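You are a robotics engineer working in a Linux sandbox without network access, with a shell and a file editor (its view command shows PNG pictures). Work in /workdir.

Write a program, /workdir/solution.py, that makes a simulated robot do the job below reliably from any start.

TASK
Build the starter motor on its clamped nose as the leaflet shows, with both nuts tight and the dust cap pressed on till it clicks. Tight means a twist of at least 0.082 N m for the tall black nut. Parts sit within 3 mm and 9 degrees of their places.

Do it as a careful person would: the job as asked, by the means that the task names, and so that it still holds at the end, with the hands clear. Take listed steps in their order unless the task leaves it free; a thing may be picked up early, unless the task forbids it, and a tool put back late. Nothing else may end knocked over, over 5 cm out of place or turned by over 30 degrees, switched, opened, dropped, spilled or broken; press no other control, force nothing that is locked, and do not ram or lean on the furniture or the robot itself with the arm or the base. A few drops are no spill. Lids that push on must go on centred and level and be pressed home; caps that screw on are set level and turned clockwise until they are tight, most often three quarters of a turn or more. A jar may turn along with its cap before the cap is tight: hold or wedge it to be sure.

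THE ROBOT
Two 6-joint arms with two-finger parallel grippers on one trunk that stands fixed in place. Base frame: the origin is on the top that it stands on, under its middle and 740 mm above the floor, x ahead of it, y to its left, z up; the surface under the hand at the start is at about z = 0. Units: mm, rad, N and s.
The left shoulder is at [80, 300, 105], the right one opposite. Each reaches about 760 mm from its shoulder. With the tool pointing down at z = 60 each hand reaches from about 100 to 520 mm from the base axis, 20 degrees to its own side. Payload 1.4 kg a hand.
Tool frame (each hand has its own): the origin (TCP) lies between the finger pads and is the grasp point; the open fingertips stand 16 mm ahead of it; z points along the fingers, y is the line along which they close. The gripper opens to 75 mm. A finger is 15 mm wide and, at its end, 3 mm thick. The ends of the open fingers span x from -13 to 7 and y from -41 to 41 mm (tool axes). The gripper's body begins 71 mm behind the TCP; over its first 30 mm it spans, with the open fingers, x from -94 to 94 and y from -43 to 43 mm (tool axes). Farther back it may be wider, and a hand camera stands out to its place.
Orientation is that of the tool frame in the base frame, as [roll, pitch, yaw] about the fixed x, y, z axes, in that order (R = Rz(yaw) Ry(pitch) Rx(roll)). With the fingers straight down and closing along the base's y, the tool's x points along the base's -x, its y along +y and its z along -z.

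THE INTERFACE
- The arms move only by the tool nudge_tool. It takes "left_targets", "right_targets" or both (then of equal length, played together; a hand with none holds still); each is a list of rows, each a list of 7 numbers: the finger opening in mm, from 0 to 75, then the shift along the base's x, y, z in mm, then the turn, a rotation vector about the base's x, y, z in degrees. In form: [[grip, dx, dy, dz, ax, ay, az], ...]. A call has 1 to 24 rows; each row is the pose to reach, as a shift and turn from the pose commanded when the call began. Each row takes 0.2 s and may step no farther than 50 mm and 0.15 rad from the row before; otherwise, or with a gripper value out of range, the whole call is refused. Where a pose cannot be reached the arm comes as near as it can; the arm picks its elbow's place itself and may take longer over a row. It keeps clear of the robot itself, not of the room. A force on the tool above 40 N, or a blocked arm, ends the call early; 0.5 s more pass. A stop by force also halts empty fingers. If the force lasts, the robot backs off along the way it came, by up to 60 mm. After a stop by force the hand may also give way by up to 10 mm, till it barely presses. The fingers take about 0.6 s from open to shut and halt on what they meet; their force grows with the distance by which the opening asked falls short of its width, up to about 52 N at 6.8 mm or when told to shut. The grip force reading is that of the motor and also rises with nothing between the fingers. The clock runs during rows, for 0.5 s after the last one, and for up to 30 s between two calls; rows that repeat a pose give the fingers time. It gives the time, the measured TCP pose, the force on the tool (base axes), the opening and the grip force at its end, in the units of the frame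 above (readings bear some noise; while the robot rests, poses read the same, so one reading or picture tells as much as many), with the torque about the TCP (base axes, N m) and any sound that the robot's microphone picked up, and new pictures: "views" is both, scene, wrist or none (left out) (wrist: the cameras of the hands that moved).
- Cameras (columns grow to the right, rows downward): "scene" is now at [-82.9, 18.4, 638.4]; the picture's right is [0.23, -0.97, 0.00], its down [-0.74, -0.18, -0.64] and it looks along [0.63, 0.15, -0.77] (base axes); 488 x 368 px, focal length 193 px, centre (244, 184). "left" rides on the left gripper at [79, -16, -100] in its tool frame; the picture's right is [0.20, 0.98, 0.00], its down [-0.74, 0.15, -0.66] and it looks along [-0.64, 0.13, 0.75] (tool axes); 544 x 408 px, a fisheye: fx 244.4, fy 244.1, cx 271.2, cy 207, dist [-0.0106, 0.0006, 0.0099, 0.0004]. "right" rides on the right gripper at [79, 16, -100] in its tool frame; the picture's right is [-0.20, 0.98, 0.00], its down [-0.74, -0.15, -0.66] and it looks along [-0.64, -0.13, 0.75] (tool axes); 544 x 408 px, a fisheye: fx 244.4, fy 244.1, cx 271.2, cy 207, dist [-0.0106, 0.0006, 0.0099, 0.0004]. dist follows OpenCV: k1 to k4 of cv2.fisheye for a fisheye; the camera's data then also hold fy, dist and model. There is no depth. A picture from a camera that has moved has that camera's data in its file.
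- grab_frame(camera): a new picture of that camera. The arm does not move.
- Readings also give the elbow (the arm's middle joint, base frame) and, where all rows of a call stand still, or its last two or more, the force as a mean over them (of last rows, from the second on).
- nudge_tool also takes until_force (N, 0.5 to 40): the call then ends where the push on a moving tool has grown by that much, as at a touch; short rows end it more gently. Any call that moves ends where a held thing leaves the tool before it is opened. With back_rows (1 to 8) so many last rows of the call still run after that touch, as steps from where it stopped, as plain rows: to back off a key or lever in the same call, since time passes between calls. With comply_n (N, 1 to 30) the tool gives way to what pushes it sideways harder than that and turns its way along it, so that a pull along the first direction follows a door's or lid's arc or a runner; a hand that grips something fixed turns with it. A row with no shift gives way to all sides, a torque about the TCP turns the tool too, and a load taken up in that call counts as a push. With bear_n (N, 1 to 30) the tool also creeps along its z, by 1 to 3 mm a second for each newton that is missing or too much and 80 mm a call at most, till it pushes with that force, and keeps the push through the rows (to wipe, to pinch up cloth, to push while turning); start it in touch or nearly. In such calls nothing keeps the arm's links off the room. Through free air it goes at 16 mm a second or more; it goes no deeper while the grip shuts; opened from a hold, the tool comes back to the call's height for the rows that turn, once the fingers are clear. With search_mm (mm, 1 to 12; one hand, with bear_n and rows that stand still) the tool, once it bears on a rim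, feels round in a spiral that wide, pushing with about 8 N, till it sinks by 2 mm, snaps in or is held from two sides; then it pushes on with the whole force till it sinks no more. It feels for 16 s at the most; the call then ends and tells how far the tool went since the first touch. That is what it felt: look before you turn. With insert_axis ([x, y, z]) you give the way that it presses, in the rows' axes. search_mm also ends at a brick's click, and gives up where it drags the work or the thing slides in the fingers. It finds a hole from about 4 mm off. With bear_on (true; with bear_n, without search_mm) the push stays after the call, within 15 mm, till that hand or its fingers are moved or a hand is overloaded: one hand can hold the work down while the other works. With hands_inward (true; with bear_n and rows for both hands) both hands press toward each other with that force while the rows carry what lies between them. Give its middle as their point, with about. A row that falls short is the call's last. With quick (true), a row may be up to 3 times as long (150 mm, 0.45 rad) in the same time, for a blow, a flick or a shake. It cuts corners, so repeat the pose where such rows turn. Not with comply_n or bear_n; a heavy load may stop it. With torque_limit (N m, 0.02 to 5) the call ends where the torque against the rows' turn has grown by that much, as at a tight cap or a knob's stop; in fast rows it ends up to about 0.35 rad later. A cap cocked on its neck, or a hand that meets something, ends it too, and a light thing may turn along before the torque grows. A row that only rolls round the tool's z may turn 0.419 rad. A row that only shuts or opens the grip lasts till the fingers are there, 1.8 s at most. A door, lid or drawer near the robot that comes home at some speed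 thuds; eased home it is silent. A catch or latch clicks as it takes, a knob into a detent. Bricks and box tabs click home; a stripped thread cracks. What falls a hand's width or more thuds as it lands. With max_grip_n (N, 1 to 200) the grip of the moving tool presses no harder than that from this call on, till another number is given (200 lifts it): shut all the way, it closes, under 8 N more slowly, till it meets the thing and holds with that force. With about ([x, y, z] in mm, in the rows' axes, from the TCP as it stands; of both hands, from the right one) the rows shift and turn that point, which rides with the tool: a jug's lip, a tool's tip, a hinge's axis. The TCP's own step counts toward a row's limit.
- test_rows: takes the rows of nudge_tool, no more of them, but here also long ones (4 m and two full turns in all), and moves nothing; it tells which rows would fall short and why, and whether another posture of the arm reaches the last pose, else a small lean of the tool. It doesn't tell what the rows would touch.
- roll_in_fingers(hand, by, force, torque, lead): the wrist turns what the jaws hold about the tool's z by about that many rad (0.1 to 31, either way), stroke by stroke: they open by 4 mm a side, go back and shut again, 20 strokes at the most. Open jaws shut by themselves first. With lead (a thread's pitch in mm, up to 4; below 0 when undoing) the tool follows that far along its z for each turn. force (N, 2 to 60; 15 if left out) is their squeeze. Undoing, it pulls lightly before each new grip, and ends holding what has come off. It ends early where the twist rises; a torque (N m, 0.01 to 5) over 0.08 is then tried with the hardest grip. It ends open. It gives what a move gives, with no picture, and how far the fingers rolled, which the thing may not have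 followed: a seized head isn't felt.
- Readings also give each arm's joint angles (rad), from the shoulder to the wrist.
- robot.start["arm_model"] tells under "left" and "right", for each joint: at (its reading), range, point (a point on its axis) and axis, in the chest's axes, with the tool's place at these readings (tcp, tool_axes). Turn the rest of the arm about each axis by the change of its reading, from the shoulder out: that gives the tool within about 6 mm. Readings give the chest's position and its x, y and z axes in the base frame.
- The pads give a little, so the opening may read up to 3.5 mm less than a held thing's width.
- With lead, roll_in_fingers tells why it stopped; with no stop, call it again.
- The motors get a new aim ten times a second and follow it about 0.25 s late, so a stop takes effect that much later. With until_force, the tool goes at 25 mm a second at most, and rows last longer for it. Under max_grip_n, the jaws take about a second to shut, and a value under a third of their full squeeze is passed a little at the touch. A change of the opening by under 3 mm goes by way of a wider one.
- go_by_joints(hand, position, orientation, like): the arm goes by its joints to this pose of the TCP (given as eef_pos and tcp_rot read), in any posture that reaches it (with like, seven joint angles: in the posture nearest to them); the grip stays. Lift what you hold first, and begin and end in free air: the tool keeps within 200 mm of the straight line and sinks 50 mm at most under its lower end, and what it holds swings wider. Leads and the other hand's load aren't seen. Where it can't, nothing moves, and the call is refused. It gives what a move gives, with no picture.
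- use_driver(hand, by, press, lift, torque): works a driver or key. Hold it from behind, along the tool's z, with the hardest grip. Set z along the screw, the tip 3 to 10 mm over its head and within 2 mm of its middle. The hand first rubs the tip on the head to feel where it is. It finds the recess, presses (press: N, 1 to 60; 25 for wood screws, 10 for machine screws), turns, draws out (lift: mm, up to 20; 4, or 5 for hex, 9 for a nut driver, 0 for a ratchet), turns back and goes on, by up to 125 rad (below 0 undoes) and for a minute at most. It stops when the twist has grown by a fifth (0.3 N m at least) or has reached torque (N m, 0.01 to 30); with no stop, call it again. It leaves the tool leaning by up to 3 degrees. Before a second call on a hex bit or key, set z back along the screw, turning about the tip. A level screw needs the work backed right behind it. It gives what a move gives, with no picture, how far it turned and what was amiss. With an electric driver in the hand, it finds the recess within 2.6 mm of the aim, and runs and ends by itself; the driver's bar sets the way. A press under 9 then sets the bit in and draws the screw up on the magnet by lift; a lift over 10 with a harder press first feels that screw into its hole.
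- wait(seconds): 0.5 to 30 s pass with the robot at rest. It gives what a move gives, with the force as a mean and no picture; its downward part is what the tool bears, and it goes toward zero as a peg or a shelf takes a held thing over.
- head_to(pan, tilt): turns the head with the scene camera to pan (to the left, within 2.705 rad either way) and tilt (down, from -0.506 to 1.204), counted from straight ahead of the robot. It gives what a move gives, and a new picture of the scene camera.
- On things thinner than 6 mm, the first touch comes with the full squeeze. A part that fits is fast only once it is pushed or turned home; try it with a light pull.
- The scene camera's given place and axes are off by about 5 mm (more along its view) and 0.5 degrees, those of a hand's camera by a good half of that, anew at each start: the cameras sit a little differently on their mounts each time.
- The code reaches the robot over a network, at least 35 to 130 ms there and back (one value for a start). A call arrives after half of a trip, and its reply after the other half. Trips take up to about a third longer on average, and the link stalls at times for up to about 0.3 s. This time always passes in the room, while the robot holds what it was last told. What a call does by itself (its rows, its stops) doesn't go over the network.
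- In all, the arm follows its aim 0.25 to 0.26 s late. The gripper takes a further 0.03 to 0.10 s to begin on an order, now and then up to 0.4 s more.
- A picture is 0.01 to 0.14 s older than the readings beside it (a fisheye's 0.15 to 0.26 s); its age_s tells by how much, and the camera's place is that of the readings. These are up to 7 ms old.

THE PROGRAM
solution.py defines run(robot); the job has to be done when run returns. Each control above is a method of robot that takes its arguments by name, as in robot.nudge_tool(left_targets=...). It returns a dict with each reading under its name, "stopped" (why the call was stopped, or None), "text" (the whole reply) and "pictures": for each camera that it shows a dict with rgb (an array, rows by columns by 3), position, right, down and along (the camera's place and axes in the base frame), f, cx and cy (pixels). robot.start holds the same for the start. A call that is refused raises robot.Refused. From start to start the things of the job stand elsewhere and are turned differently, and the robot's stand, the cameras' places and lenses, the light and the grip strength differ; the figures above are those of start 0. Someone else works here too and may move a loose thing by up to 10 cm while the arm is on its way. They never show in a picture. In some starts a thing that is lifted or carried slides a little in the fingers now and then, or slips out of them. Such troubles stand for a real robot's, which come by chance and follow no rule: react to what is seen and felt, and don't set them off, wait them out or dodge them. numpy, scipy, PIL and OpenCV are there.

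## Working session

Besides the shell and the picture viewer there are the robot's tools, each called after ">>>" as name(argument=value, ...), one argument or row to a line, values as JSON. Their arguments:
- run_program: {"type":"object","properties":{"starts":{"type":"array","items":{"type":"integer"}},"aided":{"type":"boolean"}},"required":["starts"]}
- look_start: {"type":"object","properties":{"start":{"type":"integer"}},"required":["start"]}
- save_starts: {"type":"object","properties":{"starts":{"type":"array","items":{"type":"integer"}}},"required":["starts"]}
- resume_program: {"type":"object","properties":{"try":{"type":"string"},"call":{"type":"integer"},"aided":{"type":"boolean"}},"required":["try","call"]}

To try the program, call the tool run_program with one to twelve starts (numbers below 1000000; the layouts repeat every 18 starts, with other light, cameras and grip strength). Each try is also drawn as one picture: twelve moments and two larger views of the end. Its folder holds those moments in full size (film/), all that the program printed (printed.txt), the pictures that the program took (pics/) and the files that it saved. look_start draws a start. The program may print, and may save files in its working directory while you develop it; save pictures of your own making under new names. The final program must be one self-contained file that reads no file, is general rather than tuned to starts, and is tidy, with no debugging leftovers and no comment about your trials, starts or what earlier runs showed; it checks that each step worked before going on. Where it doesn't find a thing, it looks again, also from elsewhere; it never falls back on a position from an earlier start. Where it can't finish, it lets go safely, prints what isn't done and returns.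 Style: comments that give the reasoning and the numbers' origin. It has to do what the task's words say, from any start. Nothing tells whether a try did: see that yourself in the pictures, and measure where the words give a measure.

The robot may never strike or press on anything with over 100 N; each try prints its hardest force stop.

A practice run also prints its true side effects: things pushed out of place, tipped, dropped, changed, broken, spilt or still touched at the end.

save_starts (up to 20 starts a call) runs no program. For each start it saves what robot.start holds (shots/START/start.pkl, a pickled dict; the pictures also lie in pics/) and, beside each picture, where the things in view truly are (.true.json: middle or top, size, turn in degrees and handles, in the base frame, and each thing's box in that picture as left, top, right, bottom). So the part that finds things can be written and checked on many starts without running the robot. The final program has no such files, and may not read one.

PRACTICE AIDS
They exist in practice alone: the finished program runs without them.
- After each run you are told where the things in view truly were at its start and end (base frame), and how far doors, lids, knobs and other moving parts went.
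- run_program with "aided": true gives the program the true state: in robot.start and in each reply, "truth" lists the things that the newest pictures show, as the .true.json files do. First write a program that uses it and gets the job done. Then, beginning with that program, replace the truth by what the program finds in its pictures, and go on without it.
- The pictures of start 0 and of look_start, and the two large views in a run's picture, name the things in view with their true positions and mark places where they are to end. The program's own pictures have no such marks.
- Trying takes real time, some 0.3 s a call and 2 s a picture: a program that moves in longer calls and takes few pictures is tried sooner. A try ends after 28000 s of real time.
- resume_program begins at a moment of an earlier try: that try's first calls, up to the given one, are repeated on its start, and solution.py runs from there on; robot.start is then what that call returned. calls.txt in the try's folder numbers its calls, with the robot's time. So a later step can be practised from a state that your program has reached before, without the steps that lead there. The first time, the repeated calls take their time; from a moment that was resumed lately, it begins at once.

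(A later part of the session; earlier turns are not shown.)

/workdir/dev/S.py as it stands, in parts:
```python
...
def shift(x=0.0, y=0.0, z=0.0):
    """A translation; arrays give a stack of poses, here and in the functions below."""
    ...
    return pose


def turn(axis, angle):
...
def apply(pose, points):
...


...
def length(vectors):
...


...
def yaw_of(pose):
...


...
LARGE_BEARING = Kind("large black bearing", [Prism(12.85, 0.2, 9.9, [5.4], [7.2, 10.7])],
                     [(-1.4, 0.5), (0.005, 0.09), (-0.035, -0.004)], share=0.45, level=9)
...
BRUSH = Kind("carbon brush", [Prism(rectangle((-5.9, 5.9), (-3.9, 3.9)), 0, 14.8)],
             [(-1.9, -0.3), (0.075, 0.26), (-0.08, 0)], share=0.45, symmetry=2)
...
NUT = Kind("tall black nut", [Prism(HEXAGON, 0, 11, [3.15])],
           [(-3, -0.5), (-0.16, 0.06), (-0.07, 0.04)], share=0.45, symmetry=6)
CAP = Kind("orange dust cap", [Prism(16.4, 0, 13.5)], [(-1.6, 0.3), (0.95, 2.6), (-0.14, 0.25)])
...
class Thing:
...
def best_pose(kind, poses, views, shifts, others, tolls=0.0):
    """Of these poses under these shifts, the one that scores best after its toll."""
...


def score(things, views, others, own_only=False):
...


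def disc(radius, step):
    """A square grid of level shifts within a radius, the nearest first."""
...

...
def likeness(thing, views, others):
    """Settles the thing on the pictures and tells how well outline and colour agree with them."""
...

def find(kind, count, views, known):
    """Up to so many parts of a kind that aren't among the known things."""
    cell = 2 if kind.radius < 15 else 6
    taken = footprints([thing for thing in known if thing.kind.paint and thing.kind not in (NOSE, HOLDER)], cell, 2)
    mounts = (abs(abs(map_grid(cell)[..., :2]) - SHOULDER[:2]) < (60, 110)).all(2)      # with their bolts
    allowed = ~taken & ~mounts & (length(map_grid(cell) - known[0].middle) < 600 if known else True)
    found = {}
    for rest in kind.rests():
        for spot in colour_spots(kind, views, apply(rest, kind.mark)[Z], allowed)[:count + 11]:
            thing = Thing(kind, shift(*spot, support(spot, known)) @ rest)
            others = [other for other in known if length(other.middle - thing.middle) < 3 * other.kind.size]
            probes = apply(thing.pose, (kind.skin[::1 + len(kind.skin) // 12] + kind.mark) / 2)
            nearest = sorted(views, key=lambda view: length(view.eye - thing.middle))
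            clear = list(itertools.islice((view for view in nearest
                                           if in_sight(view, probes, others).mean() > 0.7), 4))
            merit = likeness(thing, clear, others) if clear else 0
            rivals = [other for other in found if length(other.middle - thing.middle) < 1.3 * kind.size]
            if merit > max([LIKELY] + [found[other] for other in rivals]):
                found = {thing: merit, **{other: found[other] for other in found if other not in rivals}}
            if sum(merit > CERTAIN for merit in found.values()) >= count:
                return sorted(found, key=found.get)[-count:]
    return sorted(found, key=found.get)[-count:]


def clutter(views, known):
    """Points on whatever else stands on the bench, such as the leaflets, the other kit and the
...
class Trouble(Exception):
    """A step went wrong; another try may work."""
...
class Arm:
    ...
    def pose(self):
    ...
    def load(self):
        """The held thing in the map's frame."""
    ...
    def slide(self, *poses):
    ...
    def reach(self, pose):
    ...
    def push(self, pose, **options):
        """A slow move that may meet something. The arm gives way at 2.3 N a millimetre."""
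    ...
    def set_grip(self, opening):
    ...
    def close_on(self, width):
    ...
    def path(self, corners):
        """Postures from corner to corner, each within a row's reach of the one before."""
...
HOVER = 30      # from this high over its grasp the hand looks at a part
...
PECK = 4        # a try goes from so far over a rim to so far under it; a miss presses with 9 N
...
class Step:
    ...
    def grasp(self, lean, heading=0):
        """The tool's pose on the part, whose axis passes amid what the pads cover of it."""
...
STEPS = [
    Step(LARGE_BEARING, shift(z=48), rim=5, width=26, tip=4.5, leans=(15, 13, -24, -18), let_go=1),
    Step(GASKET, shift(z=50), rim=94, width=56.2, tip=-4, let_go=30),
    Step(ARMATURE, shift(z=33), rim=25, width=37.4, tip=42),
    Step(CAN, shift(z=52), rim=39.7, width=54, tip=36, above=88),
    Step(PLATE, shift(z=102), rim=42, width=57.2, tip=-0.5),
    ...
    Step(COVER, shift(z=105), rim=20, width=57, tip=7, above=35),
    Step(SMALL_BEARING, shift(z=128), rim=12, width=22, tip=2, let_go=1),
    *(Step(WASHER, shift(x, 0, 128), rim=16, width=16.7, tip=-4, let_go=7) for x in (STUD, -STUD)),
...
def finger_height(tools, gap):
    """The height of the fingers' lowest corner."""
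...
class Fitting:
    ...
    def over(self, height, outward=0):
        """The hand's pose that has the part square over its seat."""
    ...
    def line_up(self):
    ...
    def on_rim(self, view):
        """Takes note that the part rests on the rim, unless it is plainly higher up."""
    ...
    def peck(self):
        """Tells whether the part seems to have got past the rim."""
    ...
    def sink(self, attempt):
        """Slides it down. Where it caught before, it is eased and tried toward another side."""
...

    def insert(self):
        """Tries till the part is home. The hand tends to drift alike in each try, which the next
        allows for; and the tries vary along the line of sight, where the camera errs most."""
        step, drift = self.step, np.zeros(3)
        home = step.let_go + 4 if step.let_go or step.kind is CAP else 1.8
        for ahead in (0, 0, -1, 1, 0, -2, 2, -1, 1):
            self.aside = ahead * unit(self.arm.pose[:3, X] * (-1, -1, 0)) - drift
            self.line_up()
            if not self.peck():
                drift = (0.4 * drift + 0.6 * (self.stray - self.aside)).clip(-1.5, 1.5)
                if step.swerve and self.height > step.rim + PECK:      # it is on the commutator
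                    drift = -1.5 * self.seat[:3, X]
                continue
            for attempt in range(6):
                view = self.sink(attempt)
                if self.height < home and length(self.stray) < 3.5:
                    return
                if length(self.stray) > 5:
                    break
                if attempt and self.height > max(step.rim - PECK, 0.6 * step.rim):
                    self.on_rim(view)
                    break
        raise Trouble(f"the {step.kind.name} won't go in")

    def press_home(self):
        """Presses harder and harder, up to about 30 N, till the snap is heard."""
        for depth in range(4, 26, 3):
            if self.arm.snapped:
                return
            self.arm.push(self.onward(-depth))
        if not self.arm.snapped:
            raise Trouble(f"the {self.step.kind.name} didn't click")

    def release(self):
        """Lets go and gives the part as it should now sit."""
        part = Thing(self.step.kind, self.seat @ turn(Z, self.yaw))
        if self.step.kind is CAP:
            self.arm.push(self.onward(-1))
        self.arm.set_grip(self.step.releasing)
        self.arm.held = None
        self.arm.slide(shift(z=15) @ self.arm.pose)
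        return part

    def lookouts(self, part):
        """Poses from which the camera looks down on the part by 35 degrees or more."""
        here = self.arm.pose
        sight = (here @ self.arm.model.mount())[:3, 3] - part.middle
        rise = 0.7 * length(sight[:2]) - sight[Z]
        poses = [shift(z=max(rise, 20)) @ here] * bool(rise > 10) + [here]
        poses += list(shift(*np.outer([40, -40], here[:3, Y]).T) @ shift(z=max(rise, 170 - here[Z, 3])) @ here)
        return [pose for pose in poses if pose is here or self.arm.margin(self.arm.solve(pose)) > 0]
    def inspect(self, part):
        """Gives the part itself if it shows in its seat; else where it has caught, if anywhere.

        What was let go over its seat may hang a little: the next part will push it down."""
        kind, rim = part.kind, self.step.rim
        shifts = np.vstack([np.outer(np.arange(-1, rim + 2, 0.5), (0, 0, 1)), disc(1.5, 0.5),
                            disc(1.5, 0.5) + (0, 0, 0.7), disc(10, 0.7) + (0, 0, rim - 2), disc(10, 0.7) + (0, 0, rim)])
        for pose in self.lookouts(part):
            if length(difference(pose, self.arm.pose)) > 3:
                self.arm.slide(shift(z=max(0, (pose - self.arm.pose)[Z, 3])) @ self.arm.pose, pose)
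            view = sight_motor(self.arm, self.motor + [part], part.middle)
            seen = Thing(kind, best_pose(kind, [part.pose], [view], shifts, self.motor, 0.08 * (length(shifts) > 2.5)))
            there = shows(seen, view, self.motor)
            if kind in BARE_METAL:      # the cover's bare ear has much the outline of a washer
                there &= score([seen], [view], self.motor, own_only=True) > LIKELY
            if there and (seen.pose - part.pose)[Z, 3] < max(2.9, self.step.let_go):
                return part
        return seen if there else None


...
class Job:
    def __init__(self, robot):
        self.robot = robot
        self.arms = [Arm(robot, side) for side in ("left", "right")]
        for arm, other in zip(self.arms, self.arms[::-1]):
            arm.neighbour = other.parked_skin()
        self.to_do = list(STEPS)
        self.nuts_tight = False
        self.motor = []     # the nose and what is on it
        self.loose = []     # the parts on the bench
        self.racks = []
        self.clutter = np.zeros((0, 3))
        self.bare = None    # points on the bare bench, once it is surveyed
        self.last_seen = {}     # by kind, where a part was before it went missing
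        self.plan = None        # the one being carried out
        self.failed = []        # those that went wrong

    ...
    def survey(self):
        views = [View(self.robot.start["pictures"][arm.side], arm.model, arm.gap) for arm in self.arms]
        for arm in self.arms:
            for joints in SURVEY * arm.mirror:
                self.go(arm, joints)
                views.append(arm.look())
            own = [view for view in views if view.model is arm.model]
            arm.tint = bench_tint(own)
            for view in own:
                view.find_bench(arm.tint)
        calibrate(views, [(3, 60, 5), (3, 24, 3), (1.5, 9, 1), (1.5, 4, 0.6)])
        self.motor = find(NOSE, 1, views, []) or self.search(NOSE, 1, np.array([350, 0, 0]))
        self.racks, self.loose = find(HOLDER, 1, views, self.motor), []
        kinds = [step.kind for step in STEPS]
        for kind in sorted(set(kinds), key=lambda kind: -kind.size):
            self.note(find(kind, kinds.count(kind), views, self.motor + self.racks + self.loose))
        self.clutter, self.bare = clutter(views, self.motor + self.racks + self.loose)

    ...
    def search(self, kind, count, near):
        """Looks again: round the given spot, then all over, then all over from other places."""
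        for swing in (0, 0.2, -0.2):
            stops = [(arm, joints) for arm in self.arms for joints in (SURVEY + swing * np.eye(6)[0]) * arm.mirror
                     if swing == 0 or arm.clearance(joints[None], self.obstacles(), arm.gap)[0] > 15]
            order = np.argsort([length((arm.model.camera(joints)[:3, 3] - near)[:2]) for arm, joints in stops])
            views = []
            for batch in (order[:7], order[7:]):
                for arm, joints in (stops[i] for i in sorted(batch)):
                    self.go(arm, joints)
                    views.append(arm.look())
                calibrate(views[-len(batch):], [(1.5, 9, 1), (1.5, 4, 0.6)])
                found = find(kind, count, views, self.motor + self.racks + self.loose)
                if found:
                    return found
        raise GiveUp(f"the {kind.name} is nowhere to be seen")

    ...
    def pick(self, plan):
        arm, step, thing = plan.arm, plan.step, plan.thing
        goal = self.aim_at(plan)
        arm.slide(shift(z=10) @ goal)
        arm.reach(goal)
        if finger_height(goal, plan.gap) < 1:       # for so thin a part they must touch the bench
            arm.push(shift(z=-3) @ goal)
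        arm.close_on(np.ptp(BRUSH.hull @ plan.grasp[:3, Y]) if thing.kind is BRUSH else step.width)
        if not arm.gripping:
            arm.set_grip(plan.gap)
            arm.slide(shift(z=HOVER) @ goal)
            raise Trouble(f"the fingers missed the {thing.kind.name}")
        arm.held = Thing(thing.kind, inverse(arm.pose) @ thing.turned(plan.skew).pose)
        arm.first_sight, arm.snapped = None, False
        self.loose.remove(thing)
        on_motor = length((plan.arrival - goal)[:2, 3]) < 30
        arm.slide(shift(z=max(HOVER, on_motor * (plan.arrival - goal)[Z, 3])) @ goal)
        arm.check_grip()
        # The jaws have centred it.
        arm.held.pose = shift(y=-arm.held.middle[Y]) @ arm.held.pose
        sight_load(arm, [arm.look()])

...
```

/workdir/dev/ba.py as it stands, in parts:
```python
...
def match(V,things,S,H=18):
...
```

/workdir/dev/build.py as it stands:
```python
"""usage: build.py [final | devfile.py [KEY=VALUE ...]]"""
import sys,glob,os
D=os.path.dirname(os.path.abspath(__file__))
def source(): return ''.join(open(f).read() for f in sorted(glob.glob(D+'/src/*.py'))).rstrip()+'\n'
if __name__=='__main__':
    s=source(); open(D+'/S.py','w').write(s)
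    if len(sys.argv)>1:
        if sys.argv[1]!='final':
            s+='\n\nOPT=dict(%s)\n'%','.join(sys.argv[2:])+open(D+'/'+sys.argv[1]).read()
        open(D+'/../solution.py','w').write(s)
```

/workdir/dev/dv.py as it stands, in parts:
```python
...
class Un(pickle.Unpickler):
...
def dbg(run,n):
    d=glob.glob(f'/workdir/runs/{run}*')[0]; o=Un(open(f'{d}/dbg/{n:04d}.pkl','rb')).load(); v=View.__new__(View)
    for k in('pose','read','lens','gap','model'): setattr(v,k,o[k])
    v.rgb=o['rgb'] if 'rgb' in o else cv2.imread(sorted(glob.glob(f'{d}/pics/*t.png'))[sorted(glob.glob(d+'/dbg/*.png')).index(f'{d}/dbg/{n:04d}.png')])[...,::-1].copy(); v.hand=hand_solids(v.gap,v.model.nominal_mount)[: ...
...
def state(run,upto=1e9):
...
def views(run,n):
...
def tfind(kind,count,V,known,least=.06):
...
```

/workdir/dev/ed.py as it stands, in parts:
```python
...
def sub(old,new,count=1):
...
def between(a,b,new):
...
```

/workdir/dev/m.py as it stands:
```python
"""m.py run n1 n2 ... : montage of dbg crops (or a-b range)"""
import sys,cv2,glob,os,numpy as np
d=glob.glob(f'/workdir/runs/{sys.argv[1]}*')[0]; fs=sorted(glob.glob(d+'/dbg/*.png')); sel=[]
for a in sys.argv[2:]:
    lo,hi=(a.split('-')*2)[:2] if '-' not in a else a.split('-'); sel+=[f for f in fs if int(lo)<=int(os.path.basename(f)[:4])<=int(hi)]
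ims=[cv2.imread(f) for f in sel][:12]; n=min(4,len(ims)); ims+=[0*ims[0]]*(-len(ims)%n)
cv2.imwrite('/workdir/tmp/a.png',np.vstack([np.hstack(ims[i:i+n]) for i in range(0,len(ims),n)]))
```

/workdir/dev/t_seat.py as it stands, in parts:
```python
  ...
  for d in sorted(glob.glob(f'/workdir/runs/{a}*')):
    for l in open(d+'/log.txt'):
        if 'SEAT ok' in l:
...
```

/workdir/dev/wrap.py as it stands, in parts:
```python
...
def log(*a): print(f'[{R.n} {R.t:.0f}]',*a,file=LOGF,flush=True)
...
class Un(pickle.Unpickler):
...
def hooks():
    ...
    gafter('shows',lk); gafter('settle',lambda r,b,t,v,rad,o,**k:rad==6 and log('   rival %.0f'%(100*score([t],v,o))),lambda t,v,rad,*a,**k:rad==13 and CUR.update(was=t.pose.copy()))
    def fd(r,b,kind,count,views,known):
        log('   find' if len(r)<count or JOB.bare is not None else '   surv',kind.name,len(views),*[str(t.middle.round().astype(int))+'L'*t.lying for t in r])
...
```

```bash
cd /workdir/dev; export OMP_NUM_THREADS=1; cat t_seat.py; cat > t8.py <<'E'
from dv import *
import sys,collections
out=collections.defaultdict(list)
for d in sorted(sum((glob.glob('/workdir/runs/'+a+'*') for a in sys.argv[1:]),[])):
    run=os.path.basename(d)
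    for l in open(d+'/log.txt'):
        m=re.match(r'\[(\d+) \d+\]\s+SEAT ok',l)
        if not m: continue
        v,_,motor=dbg(run,int(m[1])); part=motor[-1]; kind=part.kind; rim=[s for s in STEPS if s.kind is kind][0].rim
        shifts = np.vstack([np.outer(np.arange(-1, rim + 2, 0.5), (0, 0, 1)), disc(1.5, 0.5), disc(1.5, 0.5) + (0, 0, 0.7)])
        seen = best_pose(kind, [part.pose], [v], shifts, motor[:-1], 0.08 * (length(shifts) > 2.5))
        out[kind.name].append('%.1f/%d'%((seen-part.pose)[2,3],100*score([Thing(kind,seen)],[v],motor[:-1])))
for k in out: print(k[-14:],' '.join(out[k]).replace('0.','.'))
E
python t8.py 036 038
```

```text
from dv import *
import collections
P=collections.defaultdict(list); N=collections.defaultdict(list)
def ev(v,part,motor,st):
    sh=np.vstack([np.outer(np.arange(-1,max(2.9,st.let_go),0.5),(0,0,1)),disc(1.5,.5),disc(1.5,.5)+(0,0,.7)])
    t=Thing(part.kind,best_pose(part.kind,[part.pose],[v],sh,motor,0.08*(length(sh)>2.5))); return round(100*score([t],[v],motor,True)),round(100*paint_share(t,[v],motor,.12))
for a in sys.argv[1:]:
  for d in sorted(glob.glob(f'/workdir/runs/{a}*')):
    for l in open(d+'/log.txt'):
        if 'SEAT ok' in l:
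            v,_,motor=dbg(d.split('/')[-1],int(l[1:].split()[0])); o=Un(open(f'{d}/dbg/{int(l[1:].split()[0]):04d}.pkl','rb')).load(); st=o['step']
            part=Thing(st.kind,motor[0].pose@st.seat)
            if st.kind is not NUT: P[st.kind.name].append(ev(v,part,motor,st))
            motor=motor+[part]; rest=[s for s in STEPS if not any(t.kind is s.kind and length((t.pose-motor[0].pose@s.seat)[:2,3])<1 for t in motor)]
            for s in rest:
                if s.kind is rest[0].kind: N[s.kind.name].append(ev(v,Thing(s.kind,motor[0].pose@s.seat),motor,s))
f=lambda L:' '.join('%d/%d'%x for x in L)
for k in dict.fromkeys(s.kind for s in STEPS): print(k.name[-14:],k.share,'in:',f(sorted(P[k.name])[:7]),' out:',f(sorted(N[k.name])[-5:]))Traceback (most recent call last):
  File "/workdir/dev/t8.py", line 9, in <module>
    v,_,motor=dbg(run,int(m[1])); part=motor[-1]; kind=part.kind; rim=[s for s in STEPS if s.kind is kind][0].rim
                                                                      ~~~~~~~~~~~~~~~~~~~~~~~~~~~~~~~~~~~~^^^
IndexError: list index out of range
```

```bash
cd /workdir/dev; export OMP_NUM_THREADS=1; cat > t8.py <<'E'
from dv import *
import sys,collections
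out=collections.defaultdict(list)
for d in sorted(sum((glob.glob('/workdir/runs/'+a+'*') for a in sys.argv[1:]),[])):
    run=os.path.basename(d)
    for l in open(d+'/log.txt'):
        m=re.match(r'\[(\d+) \d+\]\s+SEAT ok',l)
        if not m: continue
        v,_,motor=dbg(run,int(m[1])); st=Un(open(f'{d}/dbg/{int(m[1]):04d}.pkl','rb')).load()['step']; kind=st.kind; rim=st.rim; part=Thing(kind,motor[0].pose@st.seat)
        if kind is NUT: continue
        shifts = np.vstack([disc(1.5, 0.5) + (0, 0, z) for z in np.arange(-1,5,.5)]) if 0 else np.vstack([np.outer(np.arange(-1, rim + 2, 0.5), (0, 0, 1)), disc(1.5, 0.5), disc(1.5, 0.5) + (0, 0, 0.7)])
        seen = best_pose(kind, [part.pose], [v], shifts, motor, 0.08 * (length(shifts) > 2.5))
        out[kind.name].append('%.1f/%d'%((seen-part.pose)[2,3],100*score([Thing(kind,seen)],[v],motor)))
for k in out: print(k[-14:],' '.join(out[k]).replace('0.','.'))
E
python t8.py 036 038
```

```text
 black bearing .0/47 .7/44 .7/42 .0/42 .0/43 .7/45 .7/51 .7/40 .0/49 .7/44 .0/47 .0/44 .7/43
starter gasket .0/44 .0/45 .0/46 .0/47 .0/45 .0/42 .0/41 .0/46 .7/44 .0/49 .0/48 .0/53 .0/50
arter armature .0/38 -1.0/37 .0/35 -.5/38 .0/28 .0/33 .0/36 .0/38 .0/37 .0/21 .0/37 .7/33 .0/34
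ack magnet can .0/52 .7/51 .7/44 .7/55 .0/48 .7/49 .0/49 .7/52 .7/50 .7/44 .7/50 .7/51 .7/48
wn brush plate .7/44 .7/33 .0/42 .7/36 .7/42 .7/41 .0/36 .0/37 1.5/38 .7/47 .0/38 .0/39 .0/40
carbon brush .0/25 .7/26 .0/33 .7/35 .0/22 .0/26 .0/27 .0/37 .0/23 .7/31 .0/34 .0/33 .0/26 .7/24 -.5/33 .0/27 .7/29 .0/20 .0/33 .0/34 .0/29 .0/24 .0/36 -.5/33 .7/23 .7/27 .7/33 .0/33 .7/24 .0/36 .7/20 .0/30 .7/24 .0/27 -1.0/35 .0/29 .0/24 .7/26 .0/34 -1.0/31 .7/24 .0/23 -.5/35 .0/31 .7/21 .0/30 -1.0/33 .0/40 .0/22 .0/23 -.5/36 .0/30
 thrust washer .0/32 .0/33 .0/30 .0/33 .0/26 .0/26 .0/24 .0/23 .0/28 .7/23 .0/28 .0/24 .0/27
lloy end cover .7/46 .7/45 .7/40 .0/41 .0/44 .0/48 .0/35 .7/32 .7/46 .0/35 .7/40 .7/39 .7/39
l blue bearing .0/56 .0/45 .7/49 .7/51 .0/52 .7/48 .0/51 .0/44 2.5/41 .7/46 .7/53 .7/55 .0/52
el stud washer .0/31 .0/34 .0/30 .7/28 .0/32 .7/30 .7/26 .0/31 .7/33 .0/32 .7/33 .7/41 .0/29 .0/30 .7/27 .7/27 .7/33 .7/37 .7/36 .0/22 .0/37 .7/32 .0/27 .7/36 .0/34 .0/36
range dust cap .0/61 .0/69 .0/59 .0/63 .0/73 .0/61
```

```bash
cd /workdir/dev; export OMP_NUM_THREADS=1; python l.py 038_start122 336 385 -a | grep -v BARRED | cut -c1-110; python l.py 038_start122 540 700 | grep -v BARRED | cut -c1-100 | awk '/STEP|peck|sink|PRINT|load|plan|SEAT/'
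```

```text
336 r 5 d [.5 -.8 31.2] 0 g67.6 Fz-3
[336 314] STEP 1 green starter gasket cpu 43
338 plan 1 right cost .4 lean 25
339 r 2 d [.0 .0 .0] 0 g67.6 Fz-2
341 r 8 d [-1.8 5.2 .3] 39 g67.6 Fz-1
342 like [158 72.6 1] [-1 3.6 .0] -2 L59 s59 p98
343 r 4 d [-.8 4.4 -19.9] 3 g67.6 Fz1
344 r 3 d [-.2 1.1 -9.8] 0 g67.6 Fz2
345 r 3 d [-.2 .4 -2.7] 0 g67.6 Fz7
346 r 2 d [.0 .0 .0] 0 g45.6 Fz6
347 r 2 d [.0 .0 .0] 0 g67.6 Fz3
348 r 5 d [.6 -.9 33.1] 0 g67.6 Fz-2
348 PRINT Trying again: the fingers missed the green starter gasket
[348 327] STEP 1 green starter gasket cpu 44
351 r 24 d [87.5 -415.4 238.5] 78 g67.6 Fz-3
353 plan 1 left cost .6 lean 25
354 l 2 d [.0 .0 .0] 0 g68 Fz-1
356 l 20 d [-40.8 -250.7 -233.6] 114 g68 Fz2
357 like [162.7 85.9 1] [4.6 13.3 .0] 169 L23 s23 p84
358 l 5 d [4.9 12.8 -22.1] 11 g68 Fz1
359 l 3 d [.2 -.2 -10.1] 0 g68 Fz5
360 l 3 d [.1 -.3 -3] 0 g68 Fz19
361 l 2 d [.0 .0 .0] 0 g53.6 Fz16
362 l 5 d [.3 .2 33] 0 g53.6 Fz-1
363 load [-3.5 .8 -1.4] [-.5 .4 -5.7] s66
365 l 11 d [138.5 -16.4 121.7] 41 g53.6 Fz-2
366 l 4 d [.7 -2.9 4.8] 6 g53.6 Fz-2
367 line_up m2.6/51 [-.7 1.9 106.5]
368 l 4 d [-.5 -2 -8.5] 0 g53.6 Fz2
369 line_up m.5/51 [-.3 -.4 98.6]
370 l 4 d [.2 -.1 -8.5] 0 g53.6 Fz2
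371 peck m.7/52 [-.8 -.4 91.2]
372 l 15 d [-.7 .2 -60] 0 {'until_force': 9} g53.6 Fz2
373 l 3 d [.0 -.0 .0] 0 g53.6 Fz0
374 sink m.9/47 [-.5 -.6 29.5]
375 l 2 d [.0 .0 .0] 0 g60.8 Fz0
376 l 4 d [.1 -.4 14.7] 0 g60.8 Fz-2
377 g m.9/53
377 SEAT ok s41
[377 364] STEP 2 starter armature cpu 47
379 l 17 d [-101.5 259.4 172.2] 79 g60.8 Fz-1
381 plan 2 right cost .4 lean 25
382 r 2 d [.0 .0 .0] 0 g49.6 Fz-1
384 r 21 d [152.1 346.7 -199.8] 66 g49.6 Fz0
385 like [390.8 -2.8 53.5] [-.1 -.4 .0] 0 L38 s38 p68
540 sink m.6/38 [.5 .3 1.1]
545 SEAT ok s23
[545 560] STEP 7 carbon brush cpu 70
549 plan 5 left cost 2.8 lean 18 skew
558 load [-2.1 1 -.5] [.1 .4 -.1] s44
563 load [-.0 -.1 -.0] [-.0 .1 .0] s22 [-1.3 .4 9.9]
567 peck m1/43 [2.4 -.4 6.8]
574 peck m1.1/44 [-2.5 .3 5.6]
576 peck m.9/45 [-2.1 .3 5.4]
581 load [-.0 .0 -.0] [.0 .1 .0] s25 [-4.3 -1.5 9.9]
587 peck m.8/42 [2 -.0 6.9]
594 peck m.5/44 [1.9 -.2 6.2]
603 peck m.9/45 [-1.4 .1 5.3]
605 peck m.5/47 [-1.2 .1 5.3]
614 peck m1.2/46 [-2.1 -.3 5.9]
616 peck m.6/45 [-1.9 -.4 5.9]
625 peck m.4/44 [2.2 -.2 6.1]
636 peck m.7/45 [-2.6 .7 5.5]
645 peck m1/43 [1.7 -.1 6.5]
645 PRINT Trying again: the carbon brush won't go in
[653 670] STEP 7 carbon brush cpu 81
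657 plan 6 right cost 2.4 lean 32
669 load [2.7 -.4 .6] [-.0 -.1 -.9] s44
678 peck m.4/42 [-.4 -.1 1.6]
680 sink m1.1/44 [1.5 -.1 -.1]
684 SEAT ok s30
[684 707] STEP 8 carbon brush cpu 84
```

```bash
cd /workdir/dev; export OMP_NUM_THREADS=1; python l.py 038_start122 559 616 -a | cut -c1-100 | sed 's/ 0 g[0-9.]* / /' | paste - - | cut -c1-150
```

```text
560 l 13 d [-74.2 -62.4 102.4] 41 g6.8 Fz2	561 line_up m2/44 [-11 2.8 29.6]
562 l 5 d [5.5 -9.3 -19] 1 g6.8 Fz-2	563 line_up m.8/44 [-1.3 .5 9.9]
563 load [-.0 -.1 -.0] [-.0 .1 .0] s22 [-1.3 .4 9.9]	564 l 3 d [.2 -.9 .0] Fz0
565 line_up m.3/44 [-.1 -.3 10]	566 l 4 d [.2 .0 -8.1] Fz11
567 peck m1/43 [2.4 -.4 6.8]	568 l 3 d [.7 -1.1 8.3] 1 g6.8 Fz-5
569 l 4 d [-7 7.8 16.4] Fz-2	570 line_up m2/44 [-5.1 -1.3 24.8]
571 l 5 d [4.5 -2.7 -15] Fz-2	572 line_up m.3/44 [-1.3 .4 10]
573 l 4 d [-.3 -.1 -8.1] Fz9	574 peck m1.1/44 [-2.5 .3 5.6]
575 l 3 d [.5 -1.9 -2.4] Fz13	576 peck m.9/45 [-2.1 .3 5.4]
577 l 3 d [-1.8 1.2 8.6] Fz-2	578 l 4 d [-3 3.3 16.4] 1 g6.8 Fz-2
579 line_up m1.4/45 [-6.7 -1.9 24.5]	580 l 5 d [4.8 -3.4 -14.6] Fz-2
581 line_up m1.2/44 [-4.2 -1.5 9.9]	581 load [-.0 .0 -.0] [.0 .1 .0] s25 [-4.3 -1.5 9.9]
582 l 3 d [1.8 -.0 -.0] Fz1	583 line_up m.3/45 [-3 .0 10.8]
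584 l 3 d [.5 -.7 -.4] Fz-2	585 line_up m.4/44 [-2.4 .1 10.4]
586 l 4 d [.2 -.3 -8.4] Fz10	587 peck m.8/42 [2 -.0 6.9]
588 l 3 d [1.5 -2.2 8.2] 1 g6.8 Fz-6	589 l 4 d [-6.4 6.7 16.4] 1 g6.8 Fz-3
590 line_up m.5/45 [-5.1 -.4 26]	591 l 5 d [3.6 -3.7 -16.1] Fz-1
592 line_up m.5/44 [-1.1 -.3 11]	593 l 4 d [-.0 .3 -8.6] Fz6
594 peck m.5/44 [1.9 -.2 6.2]	595 l 3 d [1.6 -1.6 7.6] 1 g6.8 Fz-1
596 l 4 d [-6.4 7.1 16.2] 1 g6.8 Fz-2	597 line_up m1/43 [-6.5 -.5 23.9]
598 l 5 d [3.9 -3.9 -14.5] Fz-2	599 line_up m.4/46 [-4.1 .1 10.4]
600 l 3 d [.6 -.7 -.4] Fz-1	601 line_up m.8/44 [-2.9 .3 11.1]
602 l 4 d [-.1 -.8 -8.5] Fz8	603 peck m.9/45 [-1.4 .1 5.3]
604 l 3 d [.7 -1.7 -2] Fz11	605 peck m.5/47 [-1.2 .1 5.3]
606 l 3 d [-.9 .8 8.4] Fz-1	607 l 4 d [-5.1 5.2 16.5] Fz-1
608 line_up m1.1/43 [-7.5 -.4 23.8]	609 l 5 d [3.9 -3.7 -14.4] Fz-1
610 line_up m.3/46 [-4.7 -.4 9.9]	611 l 3 d [.6 -.5 -.0] Fz-2
612 line_up m.1/44 [-3 -.4 10.2]	613 l 4 d [-.0 .0 -8.1] Fz10
614 peck m1.2/46 [-2.1 -.3 5.9]	615 l 3 d [2.3 -1.4 -2.5] Fz14
616 peck m.6/45 [-1.9 -.4 5.9]	
```

```bash
cd /workdir/dev; export OMP_NUM_THREADS=1; rm -f ../tmp/a.png; python m.py 038_start122 558 565 567 572 574 587 594 603 605 614 678 680
```

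```text
(no output)
```

View /workdir/tmp/a.png

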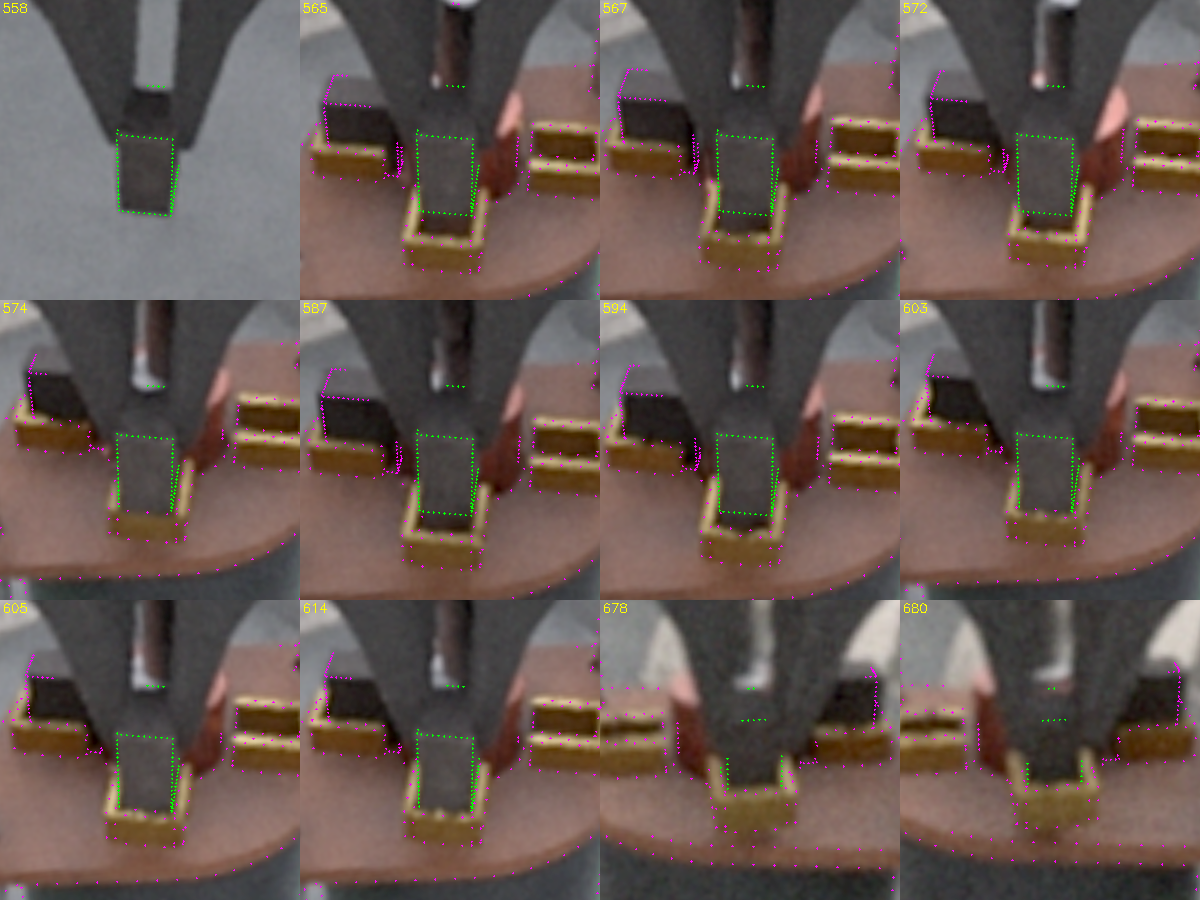

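```bash
cd /workdir/dev; export OMP_NUM_THREADS=1; for r in 119 120 121 122 123 124 125; do python l.py 038_start$r | awk '/STEP/{on=/brush cpu/; if(on) printf " | "} on&&/peck/{sub(/.*\[/,"["); printf "%s",$0}' ; echo; done | cut -c1-600; cat ed.py; cat e1.py | head -5; grep -n "^import\|^from" src/a_geometry.py; sed -n 1,32p src/a_geometry.py
```

```text
 | [.6 -.1 1.8] | [.2 .2 1.2] | [1.6 .6 2.8] | [-1.4 -.4 1.1]
 | [.7 .0 2.7] | [-.4 -.5 .3] | [.2 .0 1] |  | [-.7 -.7 1.8]
 | [-.8 .1 1.2] | [.4 -.6 3.2] | [-.7 2.1 7.1][-.3 -1.5 6][.2 -1.5 5.8][-1.3 .1 2.3] |  | [-.7 .4 1.4]
 | [.7 1 6.2][-.0 -.8 2] | [-.1 .1 2.6] | [2.4 -.4 6.8][-2.5 .3 5.6][-2.1 .3 5.4][2 -.0 6.9][1.9 -.2 6.2][-1.4 .1 5.3][-1.2 .1 5.3][-2.1 -.3 5.9][-1.9 -.4 5.9][2.2 -.2 6.1][-2.6 .7 5.5][1.7 -.1 6.5] | [-.4 -.1 1.6] |  | [-.8 -.2 1.2]
 | [.3 .2 2.3] | [.0 .3 2.3] | [-.3 .4 1.2] |  |  | [-.2 -.2 3.1]
 | [-.2 -.7 1.7] | [.3 -1.2 2.2] | [.0 -.2 2.6] | [-1.8 -1.4 8.4][-1.3 .6 2.2]
 | [-.3 .5 1.6] |  | [.2 -.1 2] |  | [-.2 .4 3.8] |  | [-1.1 -.6 1.1]
import glob
def sub(old,new,count=1):
    hits=[f for f in glob.glob('/workdir/dev/src/*.py')+['/workdir/dev/wrap.py'] if glob.glob(f) and old in open(f).read()]
    assert len(hits)==1,(hits,old); s=open(hits[0]).read(); assert count==0 or s.count(old)==count,(s.count(old),old)
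    open(hits[0],'w').write(s.replace(old,new))
def between(a,b,new):
    hits=[f for f in glob.glob('/workdir/dev/src/*.py')+['/workdir/dev/wrap.py'] if a in open(f).read()]; assert len(hits)==1,(hits,a); s=open(hits[0]).read(); assert s.count(a)==1,a
    i=s.index(a); j=s.index(b,i+len(a)) if b else len(s); open(hits[0],'w').write(s[:i]+new+s[j:])
from ed import *
sub("glow=0.12) > kind.share / 3)","glow=0.12) > 0.13)")
sub('''            there = shows(seen, view, self.motor)
''','''            there = shows(seen, view, self.motor)
            if kind in BARE_METAL:      # the cover's bare ear has much the outline of a washer
10:import itertools
11:from collections import Counter, namedtuple
13:import cv2
14:import numpy as np
15:from scipy.spatial import ConvexHull, KDTree
16:from scipy.spatial.transform import Rotation
"""Builds the starter motor on its clamped nose.

The arms read their own pose only to about a centimetre, while the parts fit with half a
millimetre of play. So the program first calibrates both arms on the mottled bench top and maps
it, and from then on steers by the hand cameras: outline models of the part and of the motor are
fitted to the same picture, and the hand makes good the difference. Touch tells how deep a part
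went. Lengths are in mm and angles in rad; a pose is a 4x4 matrix in the frame of the map, whose
plane z = 0 is the bench top.
"""
import itertools
from collections import Counter, namedtuple

import cv2
import numpy as np
from scipy.spatial import ConvexHull, KDTree
from scipy.spatial.transform import Rotation

# ---------------------------------------------------------------------------------------------
# Poses
# ---------------------------------------------------------------------------------------------
X, Y, Z = 0, 1, 2
DEG = np.pi / 180


def shift(x=0.0, y=0.0, z=0.0):
    """A translation; arrays give a stack of poses, here and in the functions below."""
    pose = np.tile(np.eye(4), np.broadcast(x, y, z).shape + (1, 1))
    pose[..., X, 3], pose[..., Y, 3], pose[..., Z, 3] = x, y, z
    return pose


def turn(axis, angle):
```

```bash
cd /workdir/dev; export OMP_NUM_THREADS=1; cat > e1.py <<'E'
from ed import *
sub("from collections import Counter, namedtuple\n","from collections import Counter, namedtuple\nfrom contextlib import suppress\n")
sub("rim=5, width=26, tip=4.5,","rim=5, width=26, tip=5.5,")
sub("rim=12, width=22, tip=2,","rim=12, width=22, tip=2.5,")
between("    def insert(self):","    def press_home",'''    def is_home(self, sinkings):
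        """The cap stops short till it is pressed, and so do fingers that land beside their part."""
        short = self.step.kind is CAP or self.step.let_go and sinkings > 1
        return self.height < self.step.let_go + (4 if short else 1.8) and length(self.stray) < 3.5

    def insert(self):
        """Tries till the part is home. The hand tends to drift alike in each try, which the next
        allows for; and the tries vary, most of all along the line of sight, where the camera errs."""
        step, drift = self.step, np.zeros(3)
        for ahead, across in zip((0, 0, -1, 1, 0, -2, 2, -1, 1), (0, 0, 0.7, -0.7, 0, 0, 0, -1, 1)):
            self.aside = apply(turn(Z, yaw_of(self.arm.pose)), (-ahead, across, 0)) - drift
            if step.kind is BRUSH:      # lengthwise, the commutator guides it
                self.aside -= self.seat[:3, X] * (self.aside @ self.seat[:3, X])
            self.line_up()
            if not self.peck():
                drift = (0.4 * drift + 0.6 * (self.stray - self.aside)).clip(-1.5, 1.5)
                continue
            for attempt in range(6):
                view = self.sink(attempt)
                if self.is_home(attempt + 1):
                    return
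                if length(self.stray) > 5:
                    break
                if attempt and self.height > max(step.rim - PECK, 0.6 * step.rim):
                    self.on_rim(view)
                    break
        raise Trouble(f"the {step.kind.name} won't go in")

''')
sub('''        self.arm.held = None
        self.arm.slide(shift(z=15) @ self.arm.pose)
        return part
''','''        self.arm.held = None
        self.back_off(shift(z=15) @ self.arm.pose)
        return part

    def back_off(self, pose):
        """Up first, then over. If the move is cut short, the hand can still look from where it is."""
        rise = (pose - self.arm.pose)[Z, 3]
        corner = [shift(z=max(0, rise)) @ self.arm.pose] * bool(length((pose - self.arm.pose)[:2, 3]) > 3)
        with suppress(Trouble):
            self.arm.slide(*corner, pose)
''')
sub('''                self.arm.slide(shift(z=max(0, (pose - self.arm.pose)[Z, 3])) @ self.arm.pose, pose)
''','''                self.back_off(pose)
''')
sub("< max(2.9, self.step.let_go)","< max(2, self.step.let_go)")
sub('''def find(kind, count, views, known):
    """Up to so many parts of a kind that aren't among the known things."""
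''','''def find(kind, count, views, known, strangers=()):
    """Up to so many parts of a kind that aren't among the known things. Beside the points given as
    strangers, which lie on other things, it takes a clearer likeness."""
''')
sub('''            rivals = [other for other in found if length''','''            merit -= 0.1 * (length(np.reshape(strangers, (-1, 3))[:, :2] - spot) < 20).any()
            rivals = [other for other in found if length''')
sub("found = find(kind, count, views, self.motor + self.racks + self.loose)","found = find(kind, count, views, self.motor + self.racks + self.loose, self.clutter)")
sub("def fd(r,b,kind,count,views,known):","def fd(r,b,kind,count,views,*a):")
between("        arm.reach(goal)\n","        arm.held = Thing(thing.kind, inverse",'''        arm.reach(goal)
        blocked = (arm.pose - goal)[Z, 3] > 4
        if not blocked:
            if finger_height(goal, plan.gap) < 1:       # for so thin a part both must touch the bench
                arm.push(shift(z=-4) @ goal)
            arm.close_on(np.ptp(BRUSH.hull @ plan.grasp[:3, Y]) if thing.kind is BRUSH else step.width)
        if blocked or not arm.gripping:
            arm.set_grip(plan.gap)
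            arm.slide(shift(z=HOVER) @ goal)
            raise Trouble(f"the fingers missed the {thing.kind.name}")
''')
E
python e1.py && python build.py && cat > t8.py <<'E'
from dv import *
import sys,collections
out=[]
for d in sorted(sum((glob.glob('/workdir/runs/'+a+'*') for a in sys.argv[1:]),[])):
    run=os.path.basename(d)
    for l in open(d+'/log.txt'):
        m=re.match(r'\[(\d+) \d+\]\s+SEAT ok',l)
        if not m: continue
        st=Un(open(f'{d}/dbg/{int(m[1]):04d}.pkl','rb')).load()['step']; kind=st.kind; rim=st.rim
        if kind is not NUT: continue
        v,_,motor=dbg(run,int(m[1])); part=state(run,int(m[1])).motor[-1]
        shifts = np.vstack([np.outer(np.arange(-1, rim + 2, 0.5), (0, 0, 1)), disc(1.5, 0.5), disc(1.5, 0.5) + (0, 0, 0.7)])
        seen = best_pose(kind, [part.pose], [v], shifts, motor, 0.08 * (length(shifts) > 2.5))
        out.append('%.1f/%d'%((seen-part.pose)[2,3],100*score([Thing(kind,seen)],[v],motor)))
print(*out)
J=state('038_start117',108); V=views('038_start117',162)
print([t.middle for t in tfind(LARGE_BEARING,1,V,J.motor+J.racks+J.loose)], [t.middle for t in find(LARGE_BEARING,1,V,J.motor+J.racks+J.loose,J.clutter)])
E
python t8.py 036 038
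```

```text
0.7/48 0.7/45 0.0/49 0.0/53 0.0/51 0.0/48 0.0/54 0.0/51 0.0/55 0.0/48 0.0/53 0.7/47 0.0/52 0.0/50 0.0/48 0.0/51 0.0/50 0.0/52 0.0/56 -0.5/46 0.0/47 0.0/46 0.0/54 0.0/54 0.0/55 0.7/54
   [598 -17   5] L1 s12 p16 n2
   [ 405 -380    5] L8 s21 p28 n4
   [ 427 -479    5] L11 s11 p46 n4
   [ 432 -423    5] L33 s33 p67 n4
[array([ 432.0, -423.2,    5.0])] [array([ 432.0, -423.2,    5.0])]
```

```bash
cd /workdir/dev; export OMP_NUM_THREADS=1; cat > e1.py <<'E'
from ed import *
sub("merit -= 0.1 * (length(np.reshape(strangers, (-1, 3))[:, :2] - spot) < 20).any()","merit -= 0.2 * (length(np.reshape(strangers, (-1, 3))[:, :2] - spot) < 10).any()")
sub("""Beside the points given as
    strangers, which lie on other things, it takes a clearer likeness.""","""At the points given as
    strangers, which lie on other things, it takes a far clearer likeness.""")
sub("found = find(kind, count, views, self.motor + self.racks + self.loose, self.clutter)","found = find(kind, count, views, self.motor + self.racks + self.loose, strangers)")
sub('''from other places."""
        for swing in''','''from other places.

        A part that was found in the survey is none of the other things that stood there then."""
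        strangers = self.clutter if kind in self.mapped else ()
        for swing in'''.replace('from other places.\n','from other places.\n',1))
sub('''        self.clutter, self.bare = clutter(''','''        self.mapped = set(kinds) - set(Counter(kinds) - Counter(thing.kind for thing in self.loose))
        self.clutter, self.bare = clutter(''')
sub('''        self.last_seen = {}  ''','''        self.mapped = set()     # the kinds of which the survey found every part
        self.last_seen = {}  ''')
E
python e1.py && python build.py && cat > t8.py <<'E'
from dv import *
J=state('038_start117',108)
for n in (130,162):
    V=views('038_start117',n)
    print([t.middle for t in find(LARGE_BEARING,1,V,J.motor+J.racks+J.loose,J.clutter)])
E
python t8.py; grep -h " find " /workdir/runs/03[5-8]*/log.txt | cut -c1-80 | head -20; python build.py wrap.py views=1
```

```text
[array([ 389.0, -415.2,    5.0])]
[]
[637 813]    find carbon brush 7 [(array([225.8,  77.0,   7.4]), False)]
[266 311]    find starter armature 7 [173 123  19]L
[555 639]    find alloy end cover 7 [200  54  13]
[567 687]    find tall black nut 7 [275  52   6]
[130 157]    find large black bearing 7 [ 389 -415    5]
[162 198]    find large black bearing 7 [ 432 -423    5]
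[252 302]    find large black bearing 7
[315 368]    find large black bearing 26 [ 434 -424    5]
[367 429]    find large black bearing 7
[432 496]    find large black bearing 26
[455 528]    find large black bearing 7
[518 594]    find large black bearing 26
[541 627]    find large black bearing 7
[604 694]    find large black bearing 26
[438 499]    find small blue bearing 7 [ 344 -239    4]
[293 348]    find brown brush plate 7 [432  91   4]
[116 144]    find large black bearing 7 [ 410 -142    5]
[120 141]    find large black bearing 7 [135 -28   5]
```

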